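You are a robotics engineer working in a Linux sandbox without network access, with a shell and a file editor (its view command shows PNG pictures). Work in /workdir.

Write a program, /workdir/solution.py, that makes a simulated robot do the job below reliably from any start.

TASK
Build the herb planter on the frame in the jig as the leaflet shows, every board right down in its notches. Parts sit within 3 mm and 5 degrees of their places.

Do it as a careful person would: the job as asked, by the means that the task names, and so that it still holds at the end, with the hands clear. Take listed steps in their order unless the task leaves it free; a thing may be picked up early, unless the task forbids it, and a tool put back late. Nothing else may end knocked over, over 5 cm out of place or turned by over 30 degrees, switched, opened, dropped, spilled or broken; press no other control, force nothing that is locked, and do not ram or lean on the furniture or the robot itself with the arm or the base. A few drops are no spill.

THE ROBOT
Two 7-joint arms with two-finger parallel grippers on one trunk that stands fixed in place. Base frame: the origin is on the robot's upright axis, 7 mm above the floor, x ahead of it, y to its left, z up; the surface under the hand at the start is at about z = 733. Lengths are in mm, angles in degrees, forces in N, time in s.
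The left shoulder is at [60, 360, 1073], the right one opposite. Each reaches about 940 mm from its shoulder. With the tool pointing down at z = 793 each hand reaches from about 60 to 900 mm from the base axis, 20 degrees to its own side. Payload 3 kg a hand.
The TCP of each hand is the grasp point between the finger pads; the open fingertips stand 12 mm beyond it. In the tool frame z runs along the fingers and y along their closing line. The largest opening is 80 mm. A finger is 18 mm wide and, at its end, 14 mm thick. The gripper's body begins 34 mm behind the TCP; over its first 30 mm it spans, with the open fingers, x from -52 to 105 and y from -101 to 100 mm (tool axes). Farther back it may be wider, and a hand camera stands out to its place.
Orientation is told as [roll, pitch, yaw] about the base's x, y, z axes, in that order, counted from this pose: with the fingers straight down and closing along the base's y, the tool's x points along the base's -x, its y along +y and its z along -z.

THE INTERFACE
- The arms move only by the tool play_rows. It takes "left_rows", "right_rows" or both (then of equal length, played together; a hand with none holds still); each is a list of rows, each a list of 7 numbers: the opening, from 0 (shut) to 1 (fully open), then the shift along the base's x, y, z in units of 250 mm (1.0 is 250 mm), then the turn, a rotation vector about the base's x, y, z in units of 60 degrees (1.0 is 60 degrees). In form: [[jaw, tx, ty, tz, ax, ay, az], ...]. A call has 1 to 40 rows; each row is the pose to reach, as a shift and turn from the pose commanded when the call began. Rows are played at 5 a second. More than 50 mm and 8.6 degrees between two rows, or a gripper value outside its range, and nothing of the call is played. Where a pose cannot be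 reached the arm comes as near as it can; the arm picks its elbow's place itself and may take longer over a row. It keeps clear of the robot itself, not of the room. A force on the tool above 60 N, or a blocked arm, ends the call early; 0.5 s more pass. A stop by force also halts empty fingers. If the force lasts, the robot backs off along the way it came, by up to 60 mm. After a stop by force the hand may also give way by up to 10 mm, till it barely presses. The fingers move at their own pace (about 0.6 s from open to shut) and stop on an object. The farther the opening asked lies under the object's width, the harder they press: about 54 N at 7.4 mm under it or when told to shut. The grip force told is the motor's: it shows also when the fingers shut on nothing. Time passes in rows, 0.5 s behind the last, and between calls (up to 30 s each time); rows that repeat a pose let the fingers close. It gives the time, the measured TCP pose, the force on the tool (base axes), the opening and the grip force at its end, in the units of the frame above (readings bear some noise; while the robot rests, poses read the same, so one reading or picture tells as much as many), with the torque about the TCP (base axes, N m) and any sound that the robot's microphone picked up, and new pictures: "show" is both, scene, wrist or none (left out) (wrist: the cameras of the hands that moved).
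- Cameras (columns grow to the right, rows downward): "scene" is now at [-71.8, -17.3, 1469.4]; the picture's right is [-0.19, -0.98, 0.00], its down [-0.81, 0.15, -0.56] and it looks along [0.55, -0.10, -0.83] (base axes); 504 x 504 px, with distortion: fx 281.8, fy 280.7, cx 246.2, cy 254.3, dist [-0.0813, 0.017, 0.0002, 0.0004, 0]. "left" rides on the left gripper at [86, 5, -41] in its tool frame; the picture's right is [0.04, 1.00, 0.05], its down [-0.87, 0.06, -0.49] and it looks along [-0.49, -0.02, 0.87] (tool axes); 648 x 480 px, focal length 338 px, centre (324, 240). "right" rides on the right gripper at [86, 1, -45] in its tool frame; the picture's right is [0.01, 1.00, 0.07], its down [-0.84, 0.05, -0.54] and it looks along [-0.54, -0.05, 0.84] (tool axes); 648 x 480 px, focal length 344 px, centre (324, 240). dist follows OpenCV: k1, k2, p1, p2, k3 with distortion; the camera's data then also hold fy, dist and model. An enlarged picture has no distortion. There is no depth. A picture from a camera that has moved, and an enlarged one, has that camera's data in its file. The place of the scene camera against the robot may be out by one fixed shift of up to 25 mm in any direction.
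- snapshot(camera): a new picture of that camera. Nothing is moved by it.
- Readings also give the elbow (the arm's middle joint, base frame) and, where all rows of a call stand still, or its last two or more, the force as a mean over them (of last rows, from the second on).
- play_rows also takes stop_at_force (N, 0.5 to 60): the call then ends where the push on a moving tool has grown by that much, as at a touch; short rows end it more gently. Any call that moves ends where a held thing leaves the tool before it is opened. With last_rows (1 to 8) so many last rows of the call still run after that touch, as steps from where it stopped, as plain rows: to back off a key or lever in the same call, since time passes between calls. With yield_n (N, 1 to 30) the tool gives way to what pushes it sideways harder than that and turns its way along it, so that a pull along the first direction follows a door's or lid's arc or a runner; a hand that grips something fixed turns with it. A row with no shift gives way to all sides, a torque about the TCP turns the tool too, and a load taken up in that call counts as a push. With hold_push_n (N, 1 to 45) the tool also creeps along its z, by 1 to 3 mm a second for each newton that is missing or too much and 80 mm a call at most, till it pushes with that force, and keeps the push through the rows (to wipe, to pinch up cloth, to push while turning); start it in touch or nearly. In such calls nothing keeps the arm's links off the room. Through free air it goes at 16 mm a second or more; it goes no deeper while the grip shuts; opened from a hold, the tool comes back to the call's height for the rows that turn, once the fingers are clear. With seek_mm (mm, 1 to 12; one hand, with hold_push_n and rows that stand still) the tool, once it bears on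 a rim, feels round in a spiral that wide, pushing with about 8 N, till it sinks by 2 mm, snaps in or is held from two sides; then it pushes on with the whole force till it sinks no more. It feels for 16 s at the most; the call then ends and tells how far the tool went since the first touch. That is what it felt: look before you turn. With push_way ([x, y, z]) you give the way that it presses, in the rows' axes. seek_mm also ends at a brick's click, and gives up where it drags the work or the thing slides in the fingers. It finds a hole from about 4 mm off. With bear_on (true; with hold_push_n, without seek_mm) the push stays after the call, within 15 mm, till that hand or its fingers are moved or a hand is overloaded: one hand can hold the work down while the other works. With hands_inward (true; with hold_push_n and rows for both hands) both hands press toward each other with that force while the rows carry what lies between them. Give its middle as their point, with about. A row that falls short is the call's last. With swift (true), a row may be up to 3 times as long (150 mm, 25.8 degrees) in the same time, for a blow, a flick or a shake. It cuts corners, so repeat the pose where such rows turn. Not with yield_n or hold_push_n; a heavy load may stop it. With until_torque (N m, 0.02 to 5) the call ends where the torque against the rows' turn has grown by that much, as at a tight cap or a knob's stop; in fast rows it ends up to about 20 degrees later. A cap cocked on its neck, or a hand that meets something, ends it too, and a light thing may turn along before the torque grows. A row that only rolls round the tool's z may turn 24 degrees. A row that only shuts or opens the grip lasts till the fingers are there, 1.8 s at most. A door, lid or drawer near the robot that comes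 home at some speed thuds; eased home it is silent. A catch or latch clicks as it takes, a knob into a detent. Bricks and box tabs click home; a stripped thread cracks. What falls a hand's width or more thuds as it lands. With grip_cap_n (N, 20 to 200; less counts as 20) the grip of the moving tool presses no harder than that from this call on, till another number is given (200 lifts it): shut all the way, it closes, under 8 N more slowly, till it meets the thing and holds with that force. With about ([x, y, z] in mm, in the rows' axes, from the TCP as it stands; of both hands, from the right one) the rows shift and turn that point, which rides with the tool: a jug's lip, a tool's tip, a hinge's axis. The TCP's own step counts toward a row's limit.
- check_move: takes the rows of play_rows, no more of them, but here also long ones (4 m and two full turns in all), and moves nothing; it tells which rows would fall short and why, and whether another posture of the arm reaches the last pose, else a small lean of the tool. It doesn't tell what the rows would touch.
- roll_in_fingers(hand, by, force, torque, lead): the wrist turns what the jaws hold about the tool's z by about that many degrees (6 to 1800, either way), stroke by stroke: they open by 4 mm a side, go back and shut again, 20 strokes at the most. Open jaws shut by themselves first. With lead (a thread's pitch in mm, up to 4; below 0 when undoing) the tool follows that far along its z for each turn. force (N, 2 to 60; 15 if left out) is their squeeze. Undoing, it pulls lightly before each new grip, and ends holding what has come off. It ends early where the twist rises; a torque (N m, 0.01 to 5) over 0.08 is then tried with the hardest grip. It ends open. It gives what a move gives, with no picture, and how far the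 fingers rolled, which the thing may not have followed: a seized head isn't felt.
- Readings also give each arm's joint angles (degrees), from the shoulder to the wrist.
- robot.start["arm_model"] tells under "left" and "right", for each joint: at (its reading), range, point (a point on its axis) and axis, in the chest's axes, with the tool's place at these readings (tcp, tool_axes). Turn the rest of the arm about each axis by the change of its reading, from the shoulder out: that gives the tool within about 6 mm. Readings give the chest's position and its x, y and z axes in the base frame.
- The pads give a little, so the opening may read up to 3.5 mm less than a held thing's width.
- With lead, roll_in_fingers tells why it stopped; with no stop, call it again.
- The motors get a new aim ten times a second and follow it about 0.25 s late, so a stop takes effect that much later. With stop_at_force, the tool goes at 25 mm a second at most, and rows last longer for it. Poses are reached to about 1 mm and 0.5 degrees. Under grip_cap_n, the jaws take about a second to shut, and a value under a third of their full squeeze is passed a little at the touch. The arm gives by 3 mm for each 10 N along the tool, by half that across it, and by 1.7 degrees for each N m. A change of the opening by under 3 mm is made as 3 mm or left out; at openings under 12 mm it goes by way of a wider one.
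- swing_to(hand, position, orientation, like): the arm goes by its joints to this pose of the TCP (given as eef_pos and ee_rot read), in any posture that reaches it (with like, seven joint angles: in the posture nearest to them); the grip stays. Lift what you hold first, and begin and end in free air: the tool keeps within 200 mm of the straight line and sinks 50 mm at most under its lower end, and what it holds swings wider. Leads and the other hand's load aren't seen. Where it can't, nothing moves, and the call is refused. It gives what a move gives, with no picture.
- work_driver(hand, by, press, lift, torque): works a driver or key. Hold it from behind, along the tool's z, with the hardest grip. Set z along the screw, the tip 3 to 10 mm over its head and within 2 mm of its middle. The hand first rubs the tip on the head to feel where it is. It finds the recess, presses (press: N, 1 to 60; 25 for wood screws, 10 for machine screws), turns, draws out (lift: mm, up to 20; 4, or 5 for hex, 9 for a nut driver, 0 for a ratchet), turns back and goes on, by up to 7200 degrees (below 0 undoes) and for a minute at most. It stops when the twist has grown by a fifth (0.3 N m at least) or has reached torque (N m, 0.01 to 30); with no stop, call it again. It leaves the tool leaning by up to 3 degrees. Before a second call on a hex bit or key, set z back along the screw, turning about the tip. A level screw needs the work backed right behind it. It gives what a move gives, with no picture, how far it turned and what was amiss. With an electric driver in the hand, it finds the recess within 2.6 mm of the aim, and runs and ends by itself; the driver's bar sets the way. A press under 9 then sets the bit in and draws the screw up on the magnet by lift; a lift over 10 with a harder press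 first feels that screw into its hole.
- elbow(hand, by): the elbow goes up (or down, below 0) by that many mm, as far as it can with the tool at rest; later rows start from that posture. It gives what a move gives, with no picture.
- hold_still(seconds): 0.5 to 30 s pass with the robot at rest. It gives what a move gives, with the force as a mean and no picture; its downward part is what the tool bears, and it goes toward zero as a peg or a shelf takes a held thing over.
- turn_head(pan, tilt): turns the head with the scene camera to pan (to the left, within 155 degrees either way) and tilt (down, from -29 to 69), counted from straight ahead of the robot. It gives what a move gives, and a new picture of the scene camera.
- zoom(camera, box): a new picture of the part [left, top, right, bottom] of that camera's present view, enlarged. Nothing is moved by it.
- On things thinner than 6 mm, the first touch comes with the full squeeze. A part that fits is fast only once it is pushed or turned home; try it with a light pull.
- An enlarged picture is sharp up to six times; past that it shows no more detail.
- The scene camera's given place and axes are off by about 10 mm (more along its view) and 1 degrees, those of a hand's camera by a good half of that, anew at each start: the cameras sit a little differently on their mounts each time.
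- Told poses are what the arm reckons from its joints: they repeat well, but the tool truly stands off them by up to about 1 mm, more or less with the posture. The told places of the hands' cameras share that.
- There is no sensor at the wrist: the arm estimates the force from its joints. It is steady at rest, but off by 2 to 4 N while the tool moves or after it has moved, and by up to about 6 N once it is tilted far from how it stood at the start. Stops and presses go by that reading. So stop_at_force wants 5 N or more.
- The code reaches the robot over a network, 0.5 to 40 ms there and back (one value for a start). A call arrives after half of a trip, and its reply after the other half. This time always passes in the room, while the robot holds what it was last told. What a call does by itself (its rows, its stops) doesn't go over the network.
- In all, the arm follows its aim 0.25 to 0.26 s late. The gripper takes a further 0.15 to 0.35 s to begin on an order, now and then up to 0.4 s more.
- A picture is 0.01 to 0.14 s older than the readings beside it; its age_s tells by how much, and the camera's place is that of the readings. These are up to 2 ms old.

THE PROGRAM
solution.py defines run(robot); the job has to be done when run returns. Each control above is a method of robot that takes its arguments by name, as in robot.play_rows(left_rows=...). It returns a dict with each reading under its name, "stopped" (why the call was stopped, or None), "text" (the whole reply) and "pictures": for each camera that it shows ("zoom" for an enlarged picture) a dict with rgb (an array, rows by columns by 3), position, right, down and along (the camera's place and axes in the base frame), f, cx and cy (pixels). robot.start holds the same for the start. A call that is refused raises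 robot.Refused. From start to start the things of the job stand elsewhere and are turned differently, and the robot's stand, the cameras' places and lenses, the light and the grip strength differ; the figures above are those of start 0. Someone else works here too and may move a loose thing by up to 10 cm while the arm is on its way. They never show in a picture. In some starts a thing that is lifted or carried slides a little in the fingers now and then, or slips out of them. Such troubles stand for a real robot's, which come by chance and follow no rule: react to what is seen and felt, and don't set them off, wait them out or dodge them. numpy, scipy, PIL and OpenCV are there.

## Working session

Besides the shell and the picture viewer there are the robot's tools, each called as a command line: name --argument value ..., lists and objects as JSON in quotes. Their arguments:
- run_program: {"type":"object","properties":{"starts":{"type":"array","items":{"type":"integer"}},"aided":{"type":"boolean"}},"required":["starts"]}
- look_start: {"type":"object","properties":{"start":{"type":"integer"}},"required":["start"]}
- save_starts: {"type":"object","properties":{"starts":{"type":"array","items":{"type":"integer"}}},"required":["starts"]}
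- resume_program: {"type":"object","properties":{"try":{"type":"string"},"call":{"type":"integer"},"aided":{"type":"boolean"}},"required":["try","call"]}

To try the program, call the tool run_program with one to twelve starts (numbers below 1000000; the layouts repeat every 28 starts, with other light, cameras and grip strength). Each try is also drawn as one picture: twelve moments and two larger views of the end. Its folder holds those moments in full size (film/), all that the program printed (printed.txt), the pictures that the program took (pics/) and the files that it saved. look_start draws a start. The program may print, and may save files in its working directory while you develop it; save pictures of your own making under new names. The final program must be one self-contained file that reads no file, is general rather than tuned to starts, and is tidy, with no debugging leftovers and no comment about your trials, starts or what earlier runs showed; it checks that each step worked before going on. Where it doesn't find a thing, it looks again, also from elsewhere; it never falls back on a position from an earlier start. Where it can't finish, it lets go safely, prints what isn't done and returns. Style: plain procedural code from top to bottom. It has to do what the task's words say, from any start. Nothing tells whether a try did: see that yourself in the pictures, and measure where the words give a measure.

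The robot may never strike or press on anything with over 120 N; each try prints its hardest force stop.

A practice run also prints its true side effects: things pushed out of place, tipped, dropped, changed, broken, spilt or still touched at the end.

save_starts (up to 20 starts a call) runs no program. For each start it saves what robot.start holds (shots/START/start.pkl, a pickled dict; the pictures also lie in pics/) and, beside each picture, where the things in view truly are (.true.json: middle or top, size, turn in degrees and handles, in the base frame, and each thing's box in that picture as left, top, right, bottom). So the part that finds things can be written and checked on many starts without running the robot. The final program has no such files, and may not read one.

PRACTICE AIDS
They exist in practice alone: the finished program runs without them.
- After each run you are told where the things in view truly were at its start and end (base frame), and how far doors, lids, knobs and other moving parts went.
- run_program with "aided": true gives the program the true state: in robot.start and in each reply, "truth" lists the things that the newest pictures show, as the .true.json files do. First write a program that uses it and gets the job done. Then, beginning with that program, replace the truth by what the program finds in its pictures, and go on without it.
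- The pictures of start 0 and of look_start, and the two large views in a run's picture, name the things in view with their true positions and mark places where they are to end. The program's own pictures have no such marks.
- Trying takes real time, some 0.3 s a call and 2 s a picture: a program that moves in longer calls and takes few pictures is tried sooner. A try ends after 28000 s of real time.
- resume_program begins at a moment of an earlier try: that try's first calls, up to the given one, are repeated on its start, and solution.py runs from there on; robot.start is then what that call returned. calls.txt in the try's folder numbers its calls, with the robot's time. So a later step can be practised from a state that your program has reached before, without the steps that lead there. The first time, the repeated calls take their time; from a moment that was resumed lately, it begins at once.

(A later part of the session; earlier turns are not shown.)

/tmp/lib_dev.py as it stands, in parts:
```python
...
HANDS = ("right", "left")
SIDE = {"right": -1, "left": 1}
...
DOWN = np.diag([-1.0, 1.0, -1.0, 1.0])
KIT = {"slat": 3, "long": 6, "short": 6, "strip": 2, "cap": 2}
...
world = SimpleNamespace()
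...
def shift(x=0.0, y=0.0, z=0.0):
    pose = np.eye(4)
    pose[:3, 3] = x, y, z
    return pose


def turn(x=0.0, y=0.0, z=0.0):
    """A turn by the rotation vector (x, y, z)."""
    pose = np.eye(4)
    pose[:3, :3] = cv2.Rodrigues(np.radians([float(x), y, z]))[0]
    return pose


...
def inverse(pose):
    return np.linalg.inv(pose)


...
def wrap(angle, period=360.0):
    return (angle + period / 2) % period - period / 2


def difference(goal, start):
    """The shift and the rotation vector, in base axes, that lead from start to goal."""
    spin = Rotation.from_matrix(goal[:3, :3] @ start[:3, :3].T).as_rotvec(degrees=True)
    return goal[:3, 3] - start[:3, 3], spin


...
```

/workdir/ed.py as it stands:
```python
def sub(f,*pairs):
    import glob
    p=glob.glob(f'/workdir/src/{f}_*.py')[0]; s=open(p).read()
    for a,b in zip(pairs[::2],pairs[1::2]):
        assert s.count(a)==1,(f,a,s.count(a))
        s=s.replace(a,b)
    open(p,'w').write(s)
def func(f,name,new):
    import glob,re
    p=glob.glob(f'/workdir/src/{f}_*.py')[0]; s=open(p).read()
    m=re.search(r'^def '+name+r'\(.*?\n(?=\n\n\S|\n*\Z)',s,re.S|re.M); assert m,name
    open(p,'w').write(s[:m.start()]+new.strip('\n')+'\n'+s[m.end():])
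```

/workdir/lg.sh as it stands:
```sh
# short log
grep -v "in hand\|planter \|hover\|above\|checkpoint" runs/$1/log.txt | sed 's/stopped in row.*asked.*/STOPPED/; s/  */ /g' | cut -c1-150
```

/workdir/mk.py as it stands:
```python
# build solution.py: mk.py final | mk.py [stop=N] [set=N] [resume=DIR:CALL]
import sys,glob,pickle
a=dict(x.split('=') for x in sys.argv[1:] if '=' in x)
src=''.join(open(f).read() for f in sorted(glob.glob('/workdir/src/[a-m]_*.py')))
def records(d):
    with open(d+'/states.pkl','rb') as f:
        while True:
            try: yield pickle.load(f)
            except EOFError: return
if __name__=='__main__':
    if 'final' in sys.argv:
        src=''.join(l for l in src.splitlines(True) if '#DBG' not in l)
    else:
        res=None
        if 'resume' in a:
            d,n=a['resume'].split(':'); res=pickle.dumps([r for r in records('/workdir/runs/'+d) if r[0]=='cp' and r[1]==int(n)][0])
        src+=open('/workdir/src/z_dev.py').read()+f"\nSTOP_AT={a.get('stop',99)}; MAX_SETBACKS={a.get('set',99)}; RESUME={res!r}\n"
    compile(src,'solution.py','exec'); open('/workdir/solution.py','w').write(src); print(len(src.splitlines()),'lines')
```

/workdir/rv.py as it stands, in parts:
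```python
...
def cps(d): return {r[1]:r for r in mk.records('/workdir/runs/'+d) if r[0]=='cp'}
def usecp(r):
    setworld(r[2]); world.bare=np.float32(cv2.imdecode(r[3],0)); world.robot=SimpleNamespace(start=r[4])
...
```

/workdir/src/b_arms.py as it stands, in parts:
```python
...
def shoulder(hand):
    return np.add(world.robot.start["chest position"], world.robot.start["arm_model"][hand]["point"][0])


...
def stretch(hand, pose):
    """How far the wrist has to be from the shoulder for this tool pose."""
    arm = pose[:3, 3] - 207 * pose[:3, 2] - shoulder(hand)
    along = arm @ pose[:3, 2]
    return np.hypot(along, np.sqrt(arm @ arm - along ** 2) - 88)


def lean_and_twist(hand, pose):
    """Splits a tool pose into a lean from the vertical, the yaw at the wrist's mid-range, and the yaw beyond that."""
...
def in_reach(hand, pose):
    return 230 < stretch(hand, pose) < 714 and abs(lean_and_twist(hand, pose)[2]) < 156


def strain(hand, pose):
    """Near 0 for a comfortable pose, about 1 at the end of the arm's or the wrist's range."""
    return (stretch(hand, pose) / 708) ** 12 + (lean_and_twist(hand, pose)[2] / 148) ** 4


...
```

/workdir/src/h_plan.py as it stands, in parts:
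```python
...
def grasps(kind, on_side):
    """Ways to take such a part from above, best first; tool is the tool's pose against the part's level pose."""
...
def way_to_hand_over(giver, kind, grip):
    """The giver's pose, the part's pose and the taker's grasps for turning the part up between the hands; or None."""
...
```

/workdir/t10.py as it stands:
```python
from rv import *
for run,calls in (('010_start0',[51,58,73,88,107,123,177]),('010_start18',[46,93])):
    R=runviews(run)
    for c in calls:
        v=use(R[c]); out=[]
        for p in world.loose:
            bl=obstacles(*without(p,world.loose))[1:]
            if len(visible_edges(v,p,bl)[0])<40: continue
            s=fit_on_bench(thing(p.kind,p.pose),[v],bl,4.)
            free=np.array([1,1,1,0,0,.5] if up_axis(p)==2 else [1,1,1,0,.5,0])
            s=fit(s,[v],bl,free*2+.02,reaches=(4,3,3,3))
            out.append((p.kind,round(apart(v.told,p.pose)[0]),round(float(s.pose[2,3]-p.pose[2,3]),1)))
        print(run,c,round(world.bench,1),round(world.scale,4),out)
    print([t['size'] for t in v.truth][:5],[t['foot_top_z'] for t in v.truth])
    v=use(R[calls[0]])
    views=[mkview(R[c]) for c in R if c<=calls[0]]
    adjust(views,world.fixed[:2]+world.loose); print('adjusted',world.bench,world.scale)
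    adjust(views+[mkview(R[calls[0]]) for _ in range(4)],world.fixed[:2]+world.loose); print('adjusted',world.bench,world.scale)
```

```bash
cd /workdir && bash lg.sh 015_start18 | head -150
```

```text
 48 67.0 loose [3, 6, 6, 2, 2] [0.62 0.63 0.66]
 48 67.0 SLIDE right cap [ 876.13 -124.07 776.01] [ 0.62 -0.15 -0.77] [-25. -43.3 0. ]
 51 85.9 confirm cap [ 1.05 0.7 -0. -0. 0. 0.07] 0.83 False
 53 89.4 feel [ 0.32 0.37 3.29 0.05 -0.12 -0.21] [-0.6, -0.8, 4.1] None
 54 92.1 slid [ 0.42 1.27 3. 0.08 -0.02 0.39] [-0.9, 1.9, 6.9] None
 56 93.8 confirm cap [-0.95 -0.93 -0. 0. 0. 0.04] 0.78 False
 56 93.8 PICK right slat 2 [ 802.75 -286.92 753.51] grip [ 0. 0. 14.16] jaw 53.63 cost 4.58 True
 60 100.2 confirm slat [ 0.47 -0.28 -0. -0. 0. -0.16] 0.75 False
 62 103.3 feel [ 0.18 -0.4 0.13 -0.09 0.11 0.09] [0.3, -0.9, -1.0] None
 63 105.1 grip 36.2 37.63 53.4 [0.3, -0.8, -1.0]
 70 114.2 feel [ 0.85 0.39 3.16 0.04 -0.29 -0.11] [-1.1, -1.9, 3.7] None
 75 118.4 SEATED slat 0 [0.2 0.31 0.15] [ 0.15 -0.02 -0.16] 0.73
 79 118.4 PICK right slat 2 [ 772.04 -482.72 753.51] grip [0. 0. 6.97] jaw 53.63 cost 2.38 True
 82 122.5 confirm slat [-0.04 0.55 -0. 0. 0. -0.16] 0.69 False
 84 125.6 feel [ 0.2 0.07 0.42 0.14 -0. 0.18] [-0.7, -1.4, -1.0] None
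 85 127.5 grip 36.6 37.63 54.3 [0.1, 0.1, -1.1]
 92 136.2 feel [ 1.24 0.42 3.28 -0.05 -0.3 -0.23] [-0.5, -2.3, 6.5] None
 97 140.8 SEATED slat 1 [0.67 0.21 0.2 ] [ 0.43 0.08 -0.07] 0.67
 97 140.8 PICK right slat 2 [ 937.12 -377.1 753.51] grip [-30.94 0. 21.19] jaw 53.63 cost 9.72 False
 99 144.0 confirm slat [-0.96 -0.63 -0. -0. 0. -0. ] 0.57 False
 101 147.1 feel [-0.09 -0.1 -0.63 -0.23 0.15 0.12] [0.1, 0.8, -1.0] None
 102 148.9 grip 36.6 37.63 53.7 [-0.7, -0.4, -0.6]
 104 150.4 SET DOWN [ 399.24 -412.18 763.16]
 107 159.3 feel [ 0.26 -0.02 1.74 -0.18 -0.22 0.02] [-0.1, 1.5, -1.9] STOPPED
 109 161.7 PICK right slat 2 [ 437. -409.75 753.51] grip [ 0. 0. 14.16] jaw 53.63 cost 4.1 True
 111 164.1 confirm slat [ 0.55 0.08 -0. -0. 0. -0.18] 0.68 False
 113 167.3 feel [ 0.25 0.07 -0.37 0.01 -0.1 0.1 ] [-1.4, -0.4, 0.0] None
 114 169.1 grip 36.2 37.63 54.0 [-1.7, -0.2, 0.7]
 122 178.4 feel [ 0.82 0.44 3.43 -0.09 -0.21 -0.05] [-2.3, -1.4, 5.8] None
 127 182.8 SEATED slat 2 [-0.1 0.1 0.16] [0.23 0.05 0.01] 0.78
 128 182.8 PICK left long 1 [751.36 67.24 752.57] grip [-21.91 0. 2.95] jaw 53.06 cost 3.3 True
 133 194.0 confirm long [-0.03 0.02 0. 0. -0. -0.08] 0.78 False
 135 197.1 feel [ 0.12 -0.37 0.06 -0.09 -0. 0.01] [1.8, 0.3, -1.2] None
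 136 198.9 grip 36.0 37.06 53.6 [0.1, -0.2, 0.8]
 137 200.2 HAND OVER [479.58 7.26 943.25] [516.14 -10.53 946.51] 3.82
 142 207.1 seen by taker [ 0.31 -7.88 1.26 0.08 0.1 6.14] 0.71
 144 210.0 feel [ 0.34 0.19 0.61 0.16 0.08 -0.24] [-0.5, -0.9, -1.4] None
 145 211.4 grip 13.2 13.17 54.3 [-1.6, -0.8, -1.4]
 152 222.6 SET DOWN [ 433.05 -353.59 779.44]
 154 229.2 feel [ 0.55 0.19 1.06 -0.03 0.09 0.23] [-1.8, 0.2, -0.9] STOPPED
 156 231.5 PICK left long 1 [609.33 126.25 752.57] grip [-64.91 -0. 7.92] jaw 53.06 cost 5.06 True
 160 238.5 confirm long [ 1.01 0.19 0. -0. 0. 0.07] 0.71 False
 162 241.8 feel [ 0.2 -0.05 -0.2 0.1 -0. 0.01] [-0.9, -2.5, 1.1] None
 163 243.7 grip 36.2 37.06 53.9 [-0.8, -2.2, 1.2]
 164 245.0 HAND OVER [395.09 5.6 941.58] [472.87 -10.53 946.51] 2.38
 169 250.7 seen by taker [ 0.34 0.13 0.62 0.43 -0.46 0.12] 0.75
 171 253.6 feel [ 0.01 0.3 -0.26 -0.03 0.11 -0.17] [-1.7, -0.1, -1.5] None
 172 254.9 grip 13.2 13.17 53.7 [-1.4, -0.5, -2.1]
 177 262.2 SET DOWN [ 376. -400.29 778.57]
 179 269.2 feel [ 0.4 0.19 1.93 0.4 -0.12 0.16] [-2.2, -2.1, 2.1] STOPPED
 181 271.5 PICK right long 2 [ 629.15 -375.35 764.52] grip [-26.69 -0. 16.07] jaw 19.17 cost 4.12 True
 183 275.6 confirm long [ 0.12 0.12 0. 0. -0. -0.02] 0.67 False
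 185 278.9 feel [ 0.18 0.01 -0.04 0.2 0.2 -0.18] [-1.7, -1.2, 0.2] None
 186 280.3 grip 12.2 13.17 53.9 [-1.5, -1.2, 0.2]
 193 290.7 feel [ 0.48 0. 2.29 0.15 -0.12 0.19] [0.9, -2.1, 3.6] None
 198 296.1 SEATED long 3 [0.28 0.54 0.3 ] [0.72 0.17 0.08] 0.73
 198 296.1 PICK left long 2 [692.14 219.43 764.52] grip [-26.69 0. 16.07] jaw 29.17 cost 3.85 True
 204 306.6 confirm long [ 0.89 0.29 0. 0. -0. 0.02] 0.62 False
 206 309.7 feel [-0.14 0.45 0.16 -0. 0.1 0.12] [0.6, 0.4, -1.3] None
 207 311.0 grip 12.2 13.17 54.1 [0.6, 0.4, -1.0]
 215 322.4 feel [ 0.55 -0.28 4.08 -0.31 -0.07 -0.05] [-5.1, 3.1, 8.4] None
 220 327.1 SEATED long 4 [ 0.45 0.48 -0.35] [0.65 0.03 0.02] 0.79
 233 327.1 PICK right cap 2 [ 852.44 -166.53 753.5 ] grip [-54.09 1.06 10.11] jaw 44.22 cost 8.43 True
 240 340.2 confirm cap [ 0.13 -0.89 -0. 0. 0. -0.02] 0.77 False
 242 343.3 feel [ 0.21 0.28 -0.06 -0.08 -0.2 0.19] [1.8, -1.2, -0.7] None
 243 344.6 grip 27.8 28.22 54.2 [0.7, -1.2, -1.4]
 245 345.9 SET DOWN [ 497.19 -411.48 761.48]
 250 358.1 feel [-0.09 0.08 3.22 -0.04 -0.22 -0.12] [-0.7, -1.7, -0.5] STOPPED
 252 360.5 PICK right short 2 [ 673.05 -285.4 764.52] grip [-1.39 0. 13.88] jaw 29.17 cost 1.66 True
 254 363.7 confirm short [-0.31 0.32 -0. 0. 0. -0.11] 0.72 False
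 256 367.0 feel [-0.16 0.23 -0.33 0.02 0.09 0.2 ] [-1.2, -0.4, -0.1] None
 257 368.3 grip 12.4 13.17 54.3 [-1.4, -0.3, -0.2]
 264 376.2 feel [ 0.66 0.19 2.78 -0.05 0.12 -0.09] [-1.7, -1.2, 7.0] None
 269 380.9 SEATED short 5 [ 0.73 -0.41 0.05] [-0.36 0.02 -0.02] 0.66
 269 380.9 PICK right short 2 [ 619.91 -338.8 764.52] grip [-1.39 -0. 13.88] jaw 29.17 cost 1.59 True
 271 382.5 confirm short [-0.34 -0.08 -0. -0. 0. -0.06] 0.69 False
 273 385.8 feel [ 0.39 0.18 -0.53 -0.1 -0.1 -0.23] [0.4, 0.3, -0.1] None
 274 387.3 grip 12.4 13.17 54.3 [0.2, 0.3, -0.1]
 283 401.0 feel [ 0.06 0.18 2.71 0.12 -0.05 0.2 ] [1.3, -1.7, 3.1] None
 288 405.6 SEATED short 6 [0.83 0.21 0.27] [ 0.11 0.05 -0.01] 0.69
 288 405.6 PICK right cap 2 [803.51 -95.91 753.51] grip [-10.82 0. 6.97] jaw 34.22 cost 5.26 True
 291 410.3 confirm cap [ 0.83 -0.27 -0.01 -0. 0. 0.07] 0.73 False
 293 413.5 feel [ 0.09 0.68 -0.38 0.19 -0.13 0.14] [0.5, -0.5, 0.0] None
 294 414.8 grip 27.2 28.22 54.0 [0.7, -0.4, 0.0]
 296 416.2 SET DOWN [ 441.9 -624.77 760.86]
 301 428.4 feel [ 0.1 -0.93 1.54 -0.2 -0.02 -0.08] [0.0, -1.4, -0.5] STOPPED
 303 430.9 PICK left long 2 [623.59 269.94 764.52] grip [-33.35 0. 8.25] jaw 29.17 cost 2.57 True
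 308 439.4 confirm long [ 0.78 0.08 0. -0. 0. 0.06] 0.73 False
 310 442.7 feel [ 0.04 -0.19 -0.02 0.1 -0.09 -0.08] [-0.3, -1.2, 0.5] None
 311 444.0 grip 13.2 13.17 54.3 [-0.5, -1.1, 0.4]
 319 454.8 feel [-0.46 0.21 2.34 0.29 0.12 -0.13] [-0.4, -3.1, 3.5] None
 324 459.0 SEATED long 7 [ 0.15 -0.24 -0.94] [ 0.37 -0.05 -0.05] 0.76
 324 459.0 PICK right long 2 [ 437.46 -409.51 764.52] grip [-23.49 -0. 7.29] jaw 29.17 cost 1.69 True
 329 468.6 confirm long [-0.39 -0.7 0. 0. 0. -0.02] 0.7 False
 331 471.6 feel [-0.12 0.04 -0.2 0.1 0.01 -0.06] [-0.6, -1.1, -0.1] None
 332 473.0 grip 12.6 13.17 53.9 [-0.7, -1.2, -0.1]
 339 482.2 feel [ 1.18 -0.24 8.33 0.73 -0.03 -0.16] [-1.5, -0.3, -0.1] STOPPED
 346 489.3 feel [ 0.41 0.54 3.64 0.48 -0. 0.09] [-4.0, 0.1, 7.8] None
 351 493.9 SEATED long 8 [-0.47 0.46 0.77] [-0.08 0.19 0.14] 0.72
 351 493.9 PICK right short 2 [398.86 -81.23 764.52] grip [-1.39 0. 13.88] jaw 29.17 cost 1.55 True
 353 495.8 confirm short [ 0.38 -0.07 0. -0. -0. -0. ] 0.69 False
 355 498.9 feel [ 0.09 0.09 -0.33 -0.12 0.07 -0.16] [-1.3, -1.7, -0.5] None
 356 500.2 grip 12.4 13.17 54.1 [-1.4, -1.7, 0.4]
 364 510.8 feel [ 0.52 0.58 2.96 0.18 -0.03 0.2 ] [-2.5, -0.5, 7.1] None
 369 515.3 SEATED short 9 [ 1.24 0.79 -0.76] [ 0.61 -0.14 0.08] 0.67
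 369 515.3 PICK left short 2 [630.7 176.64 764.52] grip [-1.39 0. 13.88] jaw 29.17 cost 1.64 True
 374 523.6 confirm short [-0.31 0.06 -0. -0. 0.01 -0.02] 0.73 False
 376 526.7 feel [-0.33 0.49 -0.62 -0.1 0.09 0.2 ] [-1.4, -2.1, -0.2] None
 377 528.0 grip 12.4 13.17 54.0 [-1.4, -2.0, 0.2]
 387 543.2 feel [ 0.19 -0.17 1.94 -0.14 -0.16 -0.21] [0.7, 0.3, 2.2] None
 392 547.4 SEATED short 10 [ 0.3 -0.5 -0.33] [-0.53 -0.09 -0.1 ] 0.73
 392 547.4 PICK right long 2 [ 377.3 -413.35 764.52] grip [-23.49 0. 7.29] jaw 29.17 cost 1.69 True
 396 554.5 confirm long [-0.08 0.29 0. 0. 0. 0.01] 0.71 False
 398 557.8 feel [-0.06 0.4 0.7 0.19 0.11 0.14] [-1.0, -1.0, 0.0] None
 399 559.1 grip 12.6 13.17 54.0 [-0.7, -1.1, 0.0]
 406 569.1 feel [ 0.71 0.01 2.64 0.2 -0.19 -0.09] [-0.5, -1.4, 3.8] None
 411 573.7 SEATED long 11 [-0.17 0.92 -0.62] [0.16 0.37 0.09] 0.68
 411 573.7 PICK left long 1 [779.77 389.59 752.57] grip [-21.91 0. 2.95] jaw 53.06 cost 3.36 True
 415 582.2 confirm long [ 0.32 0.36 0. 0. -0. -0.01] 0.74 False
 417 585.5 feel [ 0.42 -0.22 0.25 -0.13 0.09 0.07] [0.5, -0.3, 1.7] None
 418 587.3 grip 36.0 37.06 54.0 [1.6, 0.1, -0.4]
 419 588.6 HAND OVER [479.58 7.26 943.25] [516.14 -10.53 946.51] 3.82
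 426 599.0 seen by taker [-0.46 -1.8 2.43 -0.02 0.81 -0.13] 0.81
 428 601.9 feel [ 0.22 0.34 -0.02 0.04 0.07 0.03] [-1.5, -2.0, -0.3] None
 429 603.2 grip 12.6 13.17 54.0 [-1.3, -2.5, -0.4]
 436 614.3 SET DOWN [ 433.12 -353.42 779.62]
 439 622.1 feel [ 0.58 0.02 1.98 0.02 0.1 -0.14] [-0.4, -2.9, 4.9] None
 441 625.0 PICK right long 2 [ 437.03 -409.69 764.52] grip [-23.49 0. 7.29] jaw 29.17 cost 1.69 True
 443 627.1 confirm long [ 0.05 -0.72 0. -0. -0. -0.03] 0.71 False
 445 630.4 feel [ 0.59 0.35 0.1 0.19 0.11 -0.13] [-1.0, -0.7, -0.9] None
 446 631.8 grip 12.6 13.17 54.6 [-0.5, -0.4, 1.7]
 453 641.3 feel [ 0.28 0.46 4.38 0.4 -0.3 0.12] [-2.3, -3.1, 6.8] None
 458 646.3 SEATED long 12 [-0.58 0.46 -0.03] [-1.16 0.02 0.21] 0.69
 458 646.3 PICK right short 2 [ 633.77 -484.88 764.52] grip [-1.39 0. 13.88] jaw 29.17 cost 1.6 True
 460 650.2 confirm short [-0.36 -0.12 -0. 0. 0. -0.17] 0.68 False
 462 653.3 feel [ 0.15 -0.06 0.07 0.2 -0.1 0.15] [0.2, -0.1, 1.2] None
 463 654.4 grip 12.4 13.17 54.6 [0.4, -0.1, 1.1]
 470 663.5 feel [ 0.57 -0.21 3.02 0.04 0.08 0.06] [-1.4, -0.9, 5.8] None
 475 668.6 SEATED short 13 [ 0.41 -0.27 0.49] [0.35 0.02 0.18] 0.7
 475 668.6 PICK right short 1 [ 663.24 -582.39 752.57] grip [-0.59 0. 9.34] jaw 53.06 cost 2.65 True
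 478 673.7 confirm short [ 0.56 -0.7 0. -0. -0. -0.1 ] 0.7 False
 480 676.8 feel [-0.08 0.08 0.53 0.06 -0.08 0.18] [-0.2, -1.0, 0.4] None
 481 678.3 grip 36.0 37.06 53.7 [0.0, -0.4, 0.4]
 482 679.6 HAND OVER [458.96 -6.57 942.56] [505.32 10.53 946.51] 3.36
 490 691.9 seen by taker [ 0.72 0.16 1.46 -0.54 -0. -0.07] 0.68
 492 694.8 feel [ 0.26 0.66 0.74 0.17 -0.16 0.05] [-2.1, -2.1, -0.1] None
 493 696.2 grip 12.4 13.17 54.3 [-0.4, -2.9, 1.4]
 508 719.9 feel [ 0.25 -0.64 3.35 -0.18 -0.15 0.07] [-0.9, 1.5, 7.1] None
 513 725.8 SEATED short 14 [-0.1 -0.39 -0.31] [-0.52 0.17 -0.11] 0.71
 514 725.8 PICK right strip 2 [ 507.87 -202.71 755.11] grip [-43.27 -0. 5.38] jaw 29.17 cost 3.66 True
```

```bash
cd /workdir && grep -h "stopped in" runs/015_start*/log.txt | cut -c1-420; sed -n 118,135p runs/015_start0/calls.txt | cut -c1-300; ls runs/015_start0 runs/015_start0/film
```

```text
 122  190.1 feel [ 0.6   0.43  3.16 -0.05 -0.07  0.2 ] [2.1, 1.9, -0.4] stopped in row 13 (right hand): the force on the tool passed its limit at 60 N (the readings are from after the stop); the commanded pose is now the measured one
 132  208.4 STOP stopped in row 9 (right hand): the held thing left the tool; the commanded pose is now the measured one
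 132  208.4 SETBACK the right hand was stopped: stopped in row 9 (right hand): the held thing left the tool; the commanded pose is now the measured one
 107  159.3 feel [ 0.26 -0.02  1.74 -0.18 -0.22  0.02] [-0.1, 1.5, -1.9] stopped in row 13 (right hand): the force on the tool changed by as much as was asked; the commanded pose now lies on the row's line, as far along as the tool got
 154  229.2 feel [ 0.55  0.19  1.06 -0.03  0.09  0.23] [-1.8, 0.2, -0.9] stopped in row 13 (right hand): the force on the tool changed by as much as was asked; the commanded pose now lies on the row's line, as far along as the tool got
 179  269.2 feel [ 0.4   0.19  1.93  0.4  -0.12  0.16] [-2.2, -2.1, 2.1] stopped in row 13 (right hand): the force on the tool changed by as much as was asked; the commanded pose now lies on the row's line, as far along as the tool got
 250  358.1 feel [-0.09  0.08  3.22 -0.04 -0.22 -0.12] [-0.7, -1.7, -0.5] stopped in row 13 (right hand): the force on the tool changed by as much as was asked; the commanded pose now lies on the row's line, as far along as the tool got
 301  428.4 feel [ 0.1  -0.93  1.54 -0.2  -0.02 -0.08] [0.0, -1.4, -0.5] stopped in row 13 (right hand): the force on the tool changed by as much as was asked; the commanded pose now lies on the row's line, as far along as the tool got
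 339  482.2 feel [ 1.18 -0.24  8.33  0.73 -0.03 -0.16] [-1.5, -0.3, -0.1] stopped in row 10 (right hand): the force on the tool changed by as much as was asked; the commanded pose now lies on the row's line, as far along as the tool got
  82  123.7 feel [ 0.49 -0.44  2.58  0.6   0.05  0.06] [-0.5, -0.1, 1.8] stopped in row 13 (right hand): the force on the tool changed by as much as was asked; the commanded pose now lies on the row's line, as far along as the tool got
 269  347.9 feel [ 0.42  0.05  1.89  0.11 -0.18  0.06] [0.4, -0.9, -0.1] stopped in row 13 (right hand): the force on the tool changed by as much as was asked; the commanded pose now lies on the row's line, as far along as the tool got
 323  414.2 feel [ 0.6  -0.15  3.68 -0.04 -0.12  0.08] [0.8, 0.3, 0.9] stopped in row 13 (right hand): the force on the tool changed by as much as was asked; the commanded pose now lies on the row's line, as far along as the tool got
 435  568.0 feel [ 0.84 -0.42  3.19 -0.01 -0.03 -0.25] [-0.5, -0.5, 2.0] stopped in row 13 (right hand): the force on the tool changed by as much as was asked; the commanded pose now lies on the row's line, as far along as the tool got
118 181.6 s play_rows
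119 182.8 s elbow
120 186.2 s play_rows
121 187.0 s elbow
122 190.1 s play_rows
123 191.4 s play_rows
124 192.6 s play_rows
125 196.5 s play_rows
126 199.6 s play_rows
127 199.6 s snapshot
128 200.7 s play_rows
129 203.0 s play_rows
130 204.8 s play_rows
131 206.2 s play_rows
132 208.4 s play_rows
133 211.8 s play_rows
runs/015_start0:
calls.txt
film
film.png
log.txt
pics
printed.txt
solution.py
states.pkl

runs/015_start0/film:
00_0s.png
01_11s.png
02_32s.png
03_45s.png
04_59s.png
05_73s.png
06_104s.png
07_118s.png
08_135s.png
09_153s.png
10_191s.png
11_212s.png
```

```bash
cd /workdir && awk '$1>=465' runs/015_start4/log.txt | cut -c1-330 | head -50; python -c "
import pickle,glob
import mk
r=[r for r in mk.records('runs/015_start4') if r[0]=='cp'][0]
print(r[4]['arm_model']['right'])"; grep -h "in hand\|taker" runs/015_start*/log.txt runs/011_start*/log.txt | python -c "
import sys,re,numpy as np
for l in sys.stdin:
    v=np.array(re.findall(r'-?\d+\.\d*',l.split('[')[1]),float)
    if np.abs(v[:6]).max()>2 or v[6]<0.5: print(l.strip())
"
```

```text
 465  607.1 grip 37.0 38.0 51.8 [-0.2, -0.8, 0.2]
 466  608.5 HAND OVER [439.87   7.14 944.54] [402.5  -10.86 948.25] 3.87
 473  621.7 in hand [-0.21 -3.42 -0.05  0.12  0.15 -2.68] 0.7
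 474  621.7 seen by taker [-0.55 -3.93 -0.17 -0.09  0.09 -2.88] 0.73
 476  626.2 feel [ 0.25  0.42 -0.08  0.35 -0.11 -0.06] [1.0, -1.2, 0.9] None
 477  627.5 grip 13.5 13.5 52.3 [-0.4, -1.3, -0.1]
 482  634.1 in hand [ 0.    0.14  0.03 -0.05  0.76 -0.03] 0.69
 482  634.1 SET DOWN [ 449.65 -362.51  780.88]
 483  637.9 SHORT [-20.45 148.11  40.57] [  5.5  -18.81  40.81] [153.2, -5.4, -110.2, 142.7, 123.9, -33.4, -207.6] stretch 323.38 (array([-0.05, 20.76]), np.float64(54.81868158702224), np.float64(24.834132658136326)) 
 483  637.9 SETBACK the right hand was stopped: out of reach
 484  637.9 in hand [ 0.   -0.05  0.01  0.02  0.13 -0.02] 0.69
 484  637.9 SET DOWN [ 449.7  -362.49  780.74]
 485  638.7 SHORT [-19.9  142.19 108.56] [  5.41 -18.75  39.5 ] [161.7, -4.3, -119.8, 142.6, 125.7, -32.6, -208.4] stretch 323.36 (array([-0.03, 20.89]), np.float64(54.87716449949095), np.float64(24.794267051078435)) 
 485  638.7 Traceback (most recent call last):
  File "solution.py", line 1321, in fill
    if advance(seat):
       ~~~~~~~^^^^^^
  File "solution.py", line 1303, in advance
    return bring(plan, seat)
  File "solution.py", line 1272, in bring
    set_down(hand, next_hand)
    ~~~~~~~~^^^^^^^^^^^^^^^^^
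  File "solution.py", line 1156, in set_down
    travel(hand, shift(z=55) @ tool)
    ~~~~~~^^^^^^^^^^^^^^^^^^^^^^^^^^
  File "solution.py", line 1095, in travel
    return go(hand, *legs[0], *legs[1][::-1], goal)
  File "solution.py", line 1064, in go
    raise Setback(f"the {hand} hand was stopped: {world.reply['stopped'] or 'out of reach'}")
<run_path>.Setback: the right hand was stopped: out of reach
During handling of the above exception, another exception occurred:
Traceback (most recent call last):
  File "solution.py", line 1405, in run
    else: _run(robot)
          ~~~~^^^^^^^
  File "solution.py", line 1341, in run
    build()
    ~~~~~^^
  File "solution.py", line 1352, in build
    fill(seat)
    ~~~~^^^^^^
  File "solution.py", line 1326, in fill
    clear_hands()
    ~~~~~~~~~~~^^
  File "solution.py", line 1312, in clear_hands
    set_down(hand, hand)
    ~~~~~~~~^^^^^^^^^^^^
  File "solution.py", line 1156, in set_down
    travel(hand, shift(z=55) @ tool)
    ~~~~~~^^^^^^^^^^^^^^^^^^^^^^^^^^
{'at': [-5.27, -17.85, 1.0, 142.4, 0.35, 55.49, -4.52], 'range': [[-164.0, 164.0], [-99.0, 99.0], [-164.0, 164.0], [6.0, 174.0], [-164.0, 164.0], [-33.0, 179.0], [-209.0, 119.0]], 'point': [[60.0, -360.0, 0.0], [60.0, -360.0, 0.0], [-36.4, -351.1, 300.8], [41.9, -356.9, 326.1], [403.8, -385.0, 176.2], [403.8, -385.0, 176.2], [491.5, -392.0, 69.1]], 'axis': [[0.0, 0.0, 1.0], [0.0918, 0.9958, 0.0], [-0.3052, 0.0281, 0.9519], [0.0753, 0.9971, -0.0053], [0.821, -0.065, -0.5673], [0.0787, 0.9969, -0.0003], [-0.001, -0.0003, -1.0]], 'slides': [False, False, False, False, False, False, False], 'tcp': [491.4, -392.0, -30.9], 'tool_axes': [[-1.0, -0.0001, 0.001], [-0.0001, 1.0, -0.0003], [-0.001, -0.0003, -1.0]]}
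66  110.2 in hand [ 0.82  0.26 -2.16 -0.03 -1.19  0.45] 0.59
141  207.1 in hand [ 1.26 -6.54  0.22  0.   -0.12  5.98] 0.73
142  207.1 seen by taker [ 0.31 -7.88  1.26  0.08  0.1   6.14] 0.71
245  345.9 in hand [ 0.33  0.26  3.29 -0.89 -1.15  0.65] 0.42
342  484.5 in hand [ 0.41  0.03  0.24 -0.07 -2.3   0.08] 0.73
426  599.0 seen by taker [-0.46 -1.8   2.43 -0.02  0.81 -0.13] 0.81
473  621.7 in hand [-0.21 -3.42 -0.05  0.12  0.15 -2.68] 0.7
474  621.7 seen by taker [-0.55 -3.93 -0.17 -0.09  0.09 -2.88] 0.73
169  253.9 in hand [-0.35  0.31  2.03  0.05  1.17  0.08] 0.7
272  403.4 in hand [ 0.26  0.   -3.87 -0.   -3.88  0.04] 0.73
158  254.2 in hand [-0.65 -0.99  2.03 -1.34 -0.55  0.37] 0.41
225  348.6 in hand [ 0.08  0.1  -0.66  0.21 -3.12 -0.59] 0.49
246  372.8 in hand [-0.48 -0.48  3.    0.2   1.47  0.22] 0.58
354  513.9 in hand [ 0.36  0.49  2.15 -0.13 -1.33  0.24] 0.5
368  527.0 in hand [ 0.66  0.12  2.19 -0.22 -1.84 -0.05] 0.58
370  528.2 in hand [-0.24 -0.1  -0.94 -0.19 -0.04  0.15] 0.48
407  571.7 in hand [ 0.46  0.63  2.47 -0.18 -1.61  0.34] 0.52
421  585.8 in hand [ 0.56 -0.06  1.07 -0.24 -2.24 -0.01] 0.54
423  586.9 in hand [-0.75 -0.62 -3.49  0.18  0.75 -0.15] 0.45
500  701.4 in hand [ 0.55  0.04  2.08  0.14 -0.65 -0.2 ] 0.5
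509  709.9 in hand [ 0.33  0.57  2.24 -0.46 -0.94  0.4 ] 0.49
553  761.5 in hand [ 0.52  0.43  3.22 -0.14 -1.12 -0.03] 0.52
560  768.9 in hand [-0.11 -0.42 -1.21 -0.03  0.08 -0.21] 0.49
574  782.8 in hand [ 0.68  0.08  1.17  0.07 -2.35 -0.02] 0.58
581  789.6 in hand [ 0.58 -0.1   0.53 -0.15 -2.19 -0.06] 0.55
712  942.2 in hand [ 0.57  0.12  2.02  0.1  -0.69 -0.17] 0.5
726  957.0 in hand [ 0.44  0.54  2.39 -0.03 -1.22  0.21] 0.53
747  979.1 in hand [ 0.07 -0.1  -0.32  0.03 -0.88  0.01] 0.48
753  985.2 in hand [ 0.6   0.54  3.33 -0.34 -1.09  0.14] 0.59
765 1003.0 in hand [ 0.64  0.08  2.04  0.14 -0.81 -0.18] 0.53
774 1011.4 in hand [ 0.31  0.51  2.05 -0.14 -0.82  0.26] 0.52
793 1032.6 in hand [ 0.48  0.43  2.18 -0.02 -1.    0.09] 0.51
802 1041.2 in hand [-0.37 -0.52 -2.18 -0.01  0.58 -0.15] 0.52
878 1131.2 in hand [ 0.46  0.65  3.01 -0.13 -1.16  0.21] 0.52
880 1132.3 in hand [-0.1   0.05 -0.09  0.01 -0.46  0.18] 0.48
894 1146.6 in hand [ 0.03 -0.04  0.   -0.08  0.    0.01] 0.47
899 1152.1 in hand [-0.62 -0.39 -3.4   0.45  1.16 -0.59] 0.38
901 1153.2 in hand [-0.15 -0.28 -0.74  0.06  0.71 -0.32] 0.45
906 1158.1 in hand [-0.18 -0.05 -0.06  0.01  0.4  -0.06] 0.42
908 1159.3 in hand [-0.52 -0.44 -2.47  0.16  1.39 -0.25] 0.41
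912 1163.2 in hand [-0.4  -0.    0.09 -0.2   0.9   0.05] 0.45
959 1218.0 in hand [ 0.35  0.48  2.17 -0.02 -0.66  0.12] 0.51
965 1223.5 in hand [ 0.84  0.18  2.43 -0.21 -2.83 -0.01] 0.54
991 1256.2 in hand [ 0.34  0.58  2.35 -0.14 -0.98  0.26] 0.51
998 1263.5 in hand [ 0.4   0.6   2.53 -0.23 -1.12  0.28] 0.51
1039 1309.9 in hand [ 0.37  0.65  2.63 -0.17 -1.01  0.34] 0.53
1053 1324.7 in hand [-0.39 -0.53 -2.28  0.18  0.79 -0.25] 0.6
1090 1371.0 in hand [ 0.56  0.65  3.36 -0.2  -1.43  0.24] 0.51
1092 1372.1 in hand [-0.24 -0.3  -1.41  0.22  0.37 -0.12] 0.49
1097 1378.4 in hand [ 0.41  0.26  1.83 -0.14 -1.47  0.05] 0.49
1111 1392.5 in hand [ 0.42 -0.35  0.18 -0.13 -2.26 -0.21] 0.57
1118 1399.6 in hand [-0.57 -0.71 -3.45  0.11  0.31 -0.24] 0.59
1143 1431.3 in hand [ 0.52  0.73  3.05 -0.1  -1.36  0.3 ] 0.51
1164 1453.0 in hand [-0.2  -0.2  -1.59  0.17 -0.07 -0.3 ] 0.33
1166 1454.1 in hand [-0.14 -0.57 -2.15  0.13  0.18 -0.25] 0.44
1171 1459.9 in hand [ 1.02  0.37  3.46 -0.35 -3.16  0.33] 0.54
1173 1461.0 in hand [-0.43 -0.49 -2.1  -0.03  0.35 -0.1 ] 0.59
1191 1485.9 in hand [ 0.28  0.61  2.07 -0.22 -1.    0.42] 0.53
1219 1515.5 in hand [-0.38 -0.45 -2.13  0.17  0.7  -0.16] 0.53
1270 1574.2 in hand [ 0.4  -0.16 -0.22  0.16 -1.58 -0.23] 0.48
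1277 1581.3 in hand [ 0.49 -0.2  -0.09  0.01 -2.19 -0.07] 0.58
1295 1606.1 in hand [ 0.61 -0.01  2.08  0.05 -0.89 -0.21] 0.52
1316 1628.2 in hand [ 0.19 -0.23 -0.36  0.15 -0.93 -0.17] 0.49
1318 1629.3 in hand [-0.29 -0.35 -1.73  0.08  0.48 -0.09] 0.49
123  192.4 seen by taker [ 0.32  0.1   2.77  0.13  0.47 -0.03] 0.7
```

```bash
cd /workdir && python -c "
import cv2; print(cv2.__version__, hasattr(cv2,'createLineSegmentDetector')); d=cv2.createLineSegmentDetector(); print(d)
import scipy, numpy, sys; print(scipy.__version__, numpy.__version__, sys.version)"
cat > fk.py <<'E'
from rv import *
def fk(m,q):
    T=np.eye(4)
    for a,p,ax,qq in zip(m['at'],m['point'],m['axis'],q):
        T=T@shift(*p)@turn(*(np.array(ax)*(qq-a)))@shift(*-np.array(p))
    E=np.eye(4); E[:3,:3]=np.array(m['tool_axes']).T; E[:3,3]=m['tcp']
    return shift(z=1073)@T@E
def ik(m,goal,q):
    f=lambda x: np.r_[np.concatenate(difference(fk(m,x),goal)),0.05*x[2]]
    return least_squares(f,q).x
if __name__=='__main__':
    C=cps('015_start4'); usecp(C[min(C)])
    for h in HANDS:
        m=world.robot.start['arm_model'][h]
        home = shift(330, 400 * SIDE[h], 1070) @ turn(z=-60 * SIDE[h]) @ DOWN
        q=ik(m,home,np.array(m['at'])); print(h,q,m['range'])
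        st=shift(460, 0, world.bench + 190) @ turn(x=-45 * SIDE[h])
        for p in (0,20,40):
          for yaw in (0,180):
            t=st@turn(z=yaw)@shift(z=15)@turn(y=p)@DOWN
            print(p,yaw,in_reach(h,t),ik(m,t,q),lean_and_twist(h,t)[2])
E
python fk.py
```

```text
4.12.0 True
< cv2.LineSegmentDetector 0x7fa086658bf0>
1.16.1 2.3.5 3.13.15 (main, Aug  5 2026, 12:25:43) [GCC 15.3.0]
right [ -8.43 -53.41  -0.   162.93   0.    70.47 -68.42] [[-164.0, 164.0], [-99.0, 99.0], [-164.0, 164.0], [6.0, 174.0], [-164.0, 164.0], [-33.0, 179.0], [-209.0, 119.0]]
0 0 True [ 35.97   3.86  -0.   138.76  80.18  35.5  -32.26] -71.90455308509738
0 180 True [  35.97    3.86    0.    138.76   80.18   35.5  -212.24] 108.0954469149026
20 0 True [ 28.67  10.44  -0.   129.37  60.98  58.68 -22.09] -60.86762576364217
20 180 True [  43.45    3.44    0.    138.51  120.57   16.67 -243.65] 93.89103921507729
40 0 True [ 24.96  21.33  -0.   114.85  50.41  81.62 -17.87] -51.84326514623652
40 180 True [  41.98   16.45    0.    154.65    2.09  -48.32 -123.12] 76.23218298500103
left [ -8.43 -53.44   0.   162.95  -0.01  70.48 -68.42] [[-164.0, 164.0], [-99.0, 99.0], [-164.0, 164.0], [6.0, 174.0], [-164.0, 164.0], [-33.0, 179.0], [-209.0, 119.0]]
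0 0 True [ 35.97   3.86  -0.   138.77  80.18  35.5  -32.24] 71.90455308509738
0 180 True [  35.96    3.87   -0.    138.78   80.19   35.5  -212.27] -108.0954469149026
20 0 True [ 28.68  10.44  -0.   129.36  60.98  58.68 -22.08] 60.86762576364217
20 180 True [  43.44    3.44   -0.    138.53  120.6    16.69 -243.68] -93.89103921507734
40 0 True [ 24.97  21.34  -0.   114.84  50.41  81.62 -17.87] 51.84326514623652
40 180 True [  41.95   16.45   -0.    154.66    2.07  -48.33 -123.11] -76.23218298500103
```

```bash
cd /workdir && cp -r src src_bak1 && cat > /tmp/e1.py <<'E'
import sys; sys.path.insert(0,'/workdir')
from ed import *
func('b','in_reach','''
def wrist_angles(hand, pose):
    """With the elbow straight up: how far the wrist is bent, and how far it is twisted from its mid-range."""
    flange = pose[:3, 3] - 207 * pose[:3, 2] - shoulder(hand)
    forearm = flange @ pose[:3, :3]
    for _ in range(3):
        x, y, z = flange - 88 * pose[:3, :2] @ forearm[:2] / np.hypot(*forearm[:2])
        level, span = np.hypot(x, y), np.linalg.norm((x, y, z))
        slope = np.arctan2(z, level) - np.arccos(min((span ** 2 + 393 ** 2 - 327 ** 2) / (2 * span * 393), 1)) - 0.21
        forearm = (x / level * np.cos(slope), y / level * np.cos(slope), np.sin(slope)) @ pose[:3, :3]
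    return np.degrees(np.arccos(forearm[2])), wrap(45 * SIDE[hand] - np.degrees(np.arctan2(forearm[1], -forearm[0])))


def in_reach(hand, pose):
    if not (230 < stretch(hand, pose) < 714 and abs(lean_and_twist(hand, pose)[2]) < 170):
        return False
    bend, twist = wrist_angles(hand, pose)
    return bend > 15 and abs(twist) < 156
''')
sub('b','(lean_and_twist(hand, pose)[2] / 148) ** 4','(wrist_angles(hand, pose)[1] / 148) ** 4')
E
python /tmp/e1.py; cat > /tmp/t.py <<'E'
from fk import *
C=cps('015_start4'); usecp(C[min(C)])
rng=np.random.default_rng(0)
for h in HANDS:
    m=world.robot.start['arm_model'][h]
    for i in range(14):
        t=shift(rng.uniform(300,850),SIDE[h]*rng.uniform(-100,600),rng.uniform(760,1000))@turn(z=rng.uniform(-180,180))@turn(*rng.uniform(-35,35,2))@DOWN
        if not 230<stretch(h,t)<714: continue
        b,tw=wrist_angles(h,t)
        q=ik(m,t,np.array([0,0,0,120,0,60,-45+SIDE[h]*tw])); print(h,q,round(b,1),round(-45+SIDE[h]*tw,1),round(-45+SIDE[h]*lean_and_twist(h,t)[2]),round(stretch(h,t)))
t0=time.time()
for i in range(1000): wrist_angles(h,t)
print(time.time()-t0)
for kind in KIT:
    n=[0,0]; c=[]
    for g in grasps(kind,True)[:400]:
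        if g.square and g.hold>6 and g.cost<6:
          for roll in ((90,-90) if kind=='strip' else (90,)):
            w=next(way_to_hand_over('right',kind,inverse(g.tool)@turn(x=roll)),None); n[0]+=1; n[1]+=w is not None
            if w: c.append(g.cost+w[2].cost)
    print(kind,n,np.sort(c)[:4])
E
cp /tmp/t.py t10.py; python t10.py
```

```text
right [ 27.62  42.25   0.   106.62 -72.99  31.97 -93.86] 31.8 -91.5 -151 527
right [  -2.24   43.2    -0.     80.33   -7.46   97.07 -157.04] 97.1 -157.0 -159 643
right [  35.12   57.52    0.     54.23  -25.44   55.77 -195.95] 55.7 -195.9 -207 698
right [  12.75   24.67   -0.    140.68  -95.59    4.64 -116.99] 11.9 -57.4 -199 328
right [  22.02   13.49    0.    113.03  -20.95   52.35 -138.35] 52.4 -138.3 -149 524
right [ 15.55  39.33  -0.   106.33  24.26  32.41 -84.53] 32.4 -84.6 -67 551
right [-17.5   -0.88   0.   137.84  -5.46  29.98  38.11] 30.1 38.2 35 411
right [  22.84   25.24    0.    128.22   12.14    5.72 -129.52] 5.7 -136.0 -120 457
right [  41.21   17.33    0.    132.03   92.39   19.72 -152.4 ] 20.3 -162.0 -76 386
right [ 37.48  35.83   0.   111.38 -16.22  48.14  21.06] 48.2 21.1 10 532
right [-30.18   3.51   0.   154.87  88.05  23.89  28.42] 24.0 23.7 98 267
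right [-26.38  30.92  -0.   102.32   8.31  81.66  -3.26] 81.7 -3.3 0 570
left [ -11.6    -2.66    0.    150.36  -75.81   12.2  -143.66] 13.2 -124.5 -203 300
left [-28.99 -19.22   0.   155.9  -27.26  44.23 106.93] 44.3 107.4 91 308
left [ -17.87   -8.86   -0.    155.05   10.65   70.13 -194.57] 70.2 -194.6 -188 318
left [  -0.74   36.96    0.     79.52   33.3    85.41 -166.27] 85.4 -166.3 -157 641
left [ 20.34 -15.72  -0.   158.61   0.53  12.36  42.26] 12.4 42.0 43 300
left [ 23.75  66.09   0.    55.89  -8.07  55.8  -48.03] 55.8 -48.0 -52 696
left [ 10.12  43.27  -0.    91.94 -32.16  49.73   0.93] 49.7 1.0 -19 602
left [-21.76  27.01   0.   133.31  64.16  25.14  34.18] 24.9 31.4 86 404
left [-16.4   20.03   0.   109.8  -24.97  71.23 -72.63] 71.3 -72.6 -84 536
0.04323863983154297
slat [164, 92] [5.82 5.82 6.11 6.11]
long [246, 246] [6.13 6.13 6.13 6.13]
short [184, 176] [5.41 5.41 5.41 5.41]
strip [300, 192] [6.9  6.9  6.95 6.95]
cap [254, 254] [5.74 5.74 5.74 5.74]
```

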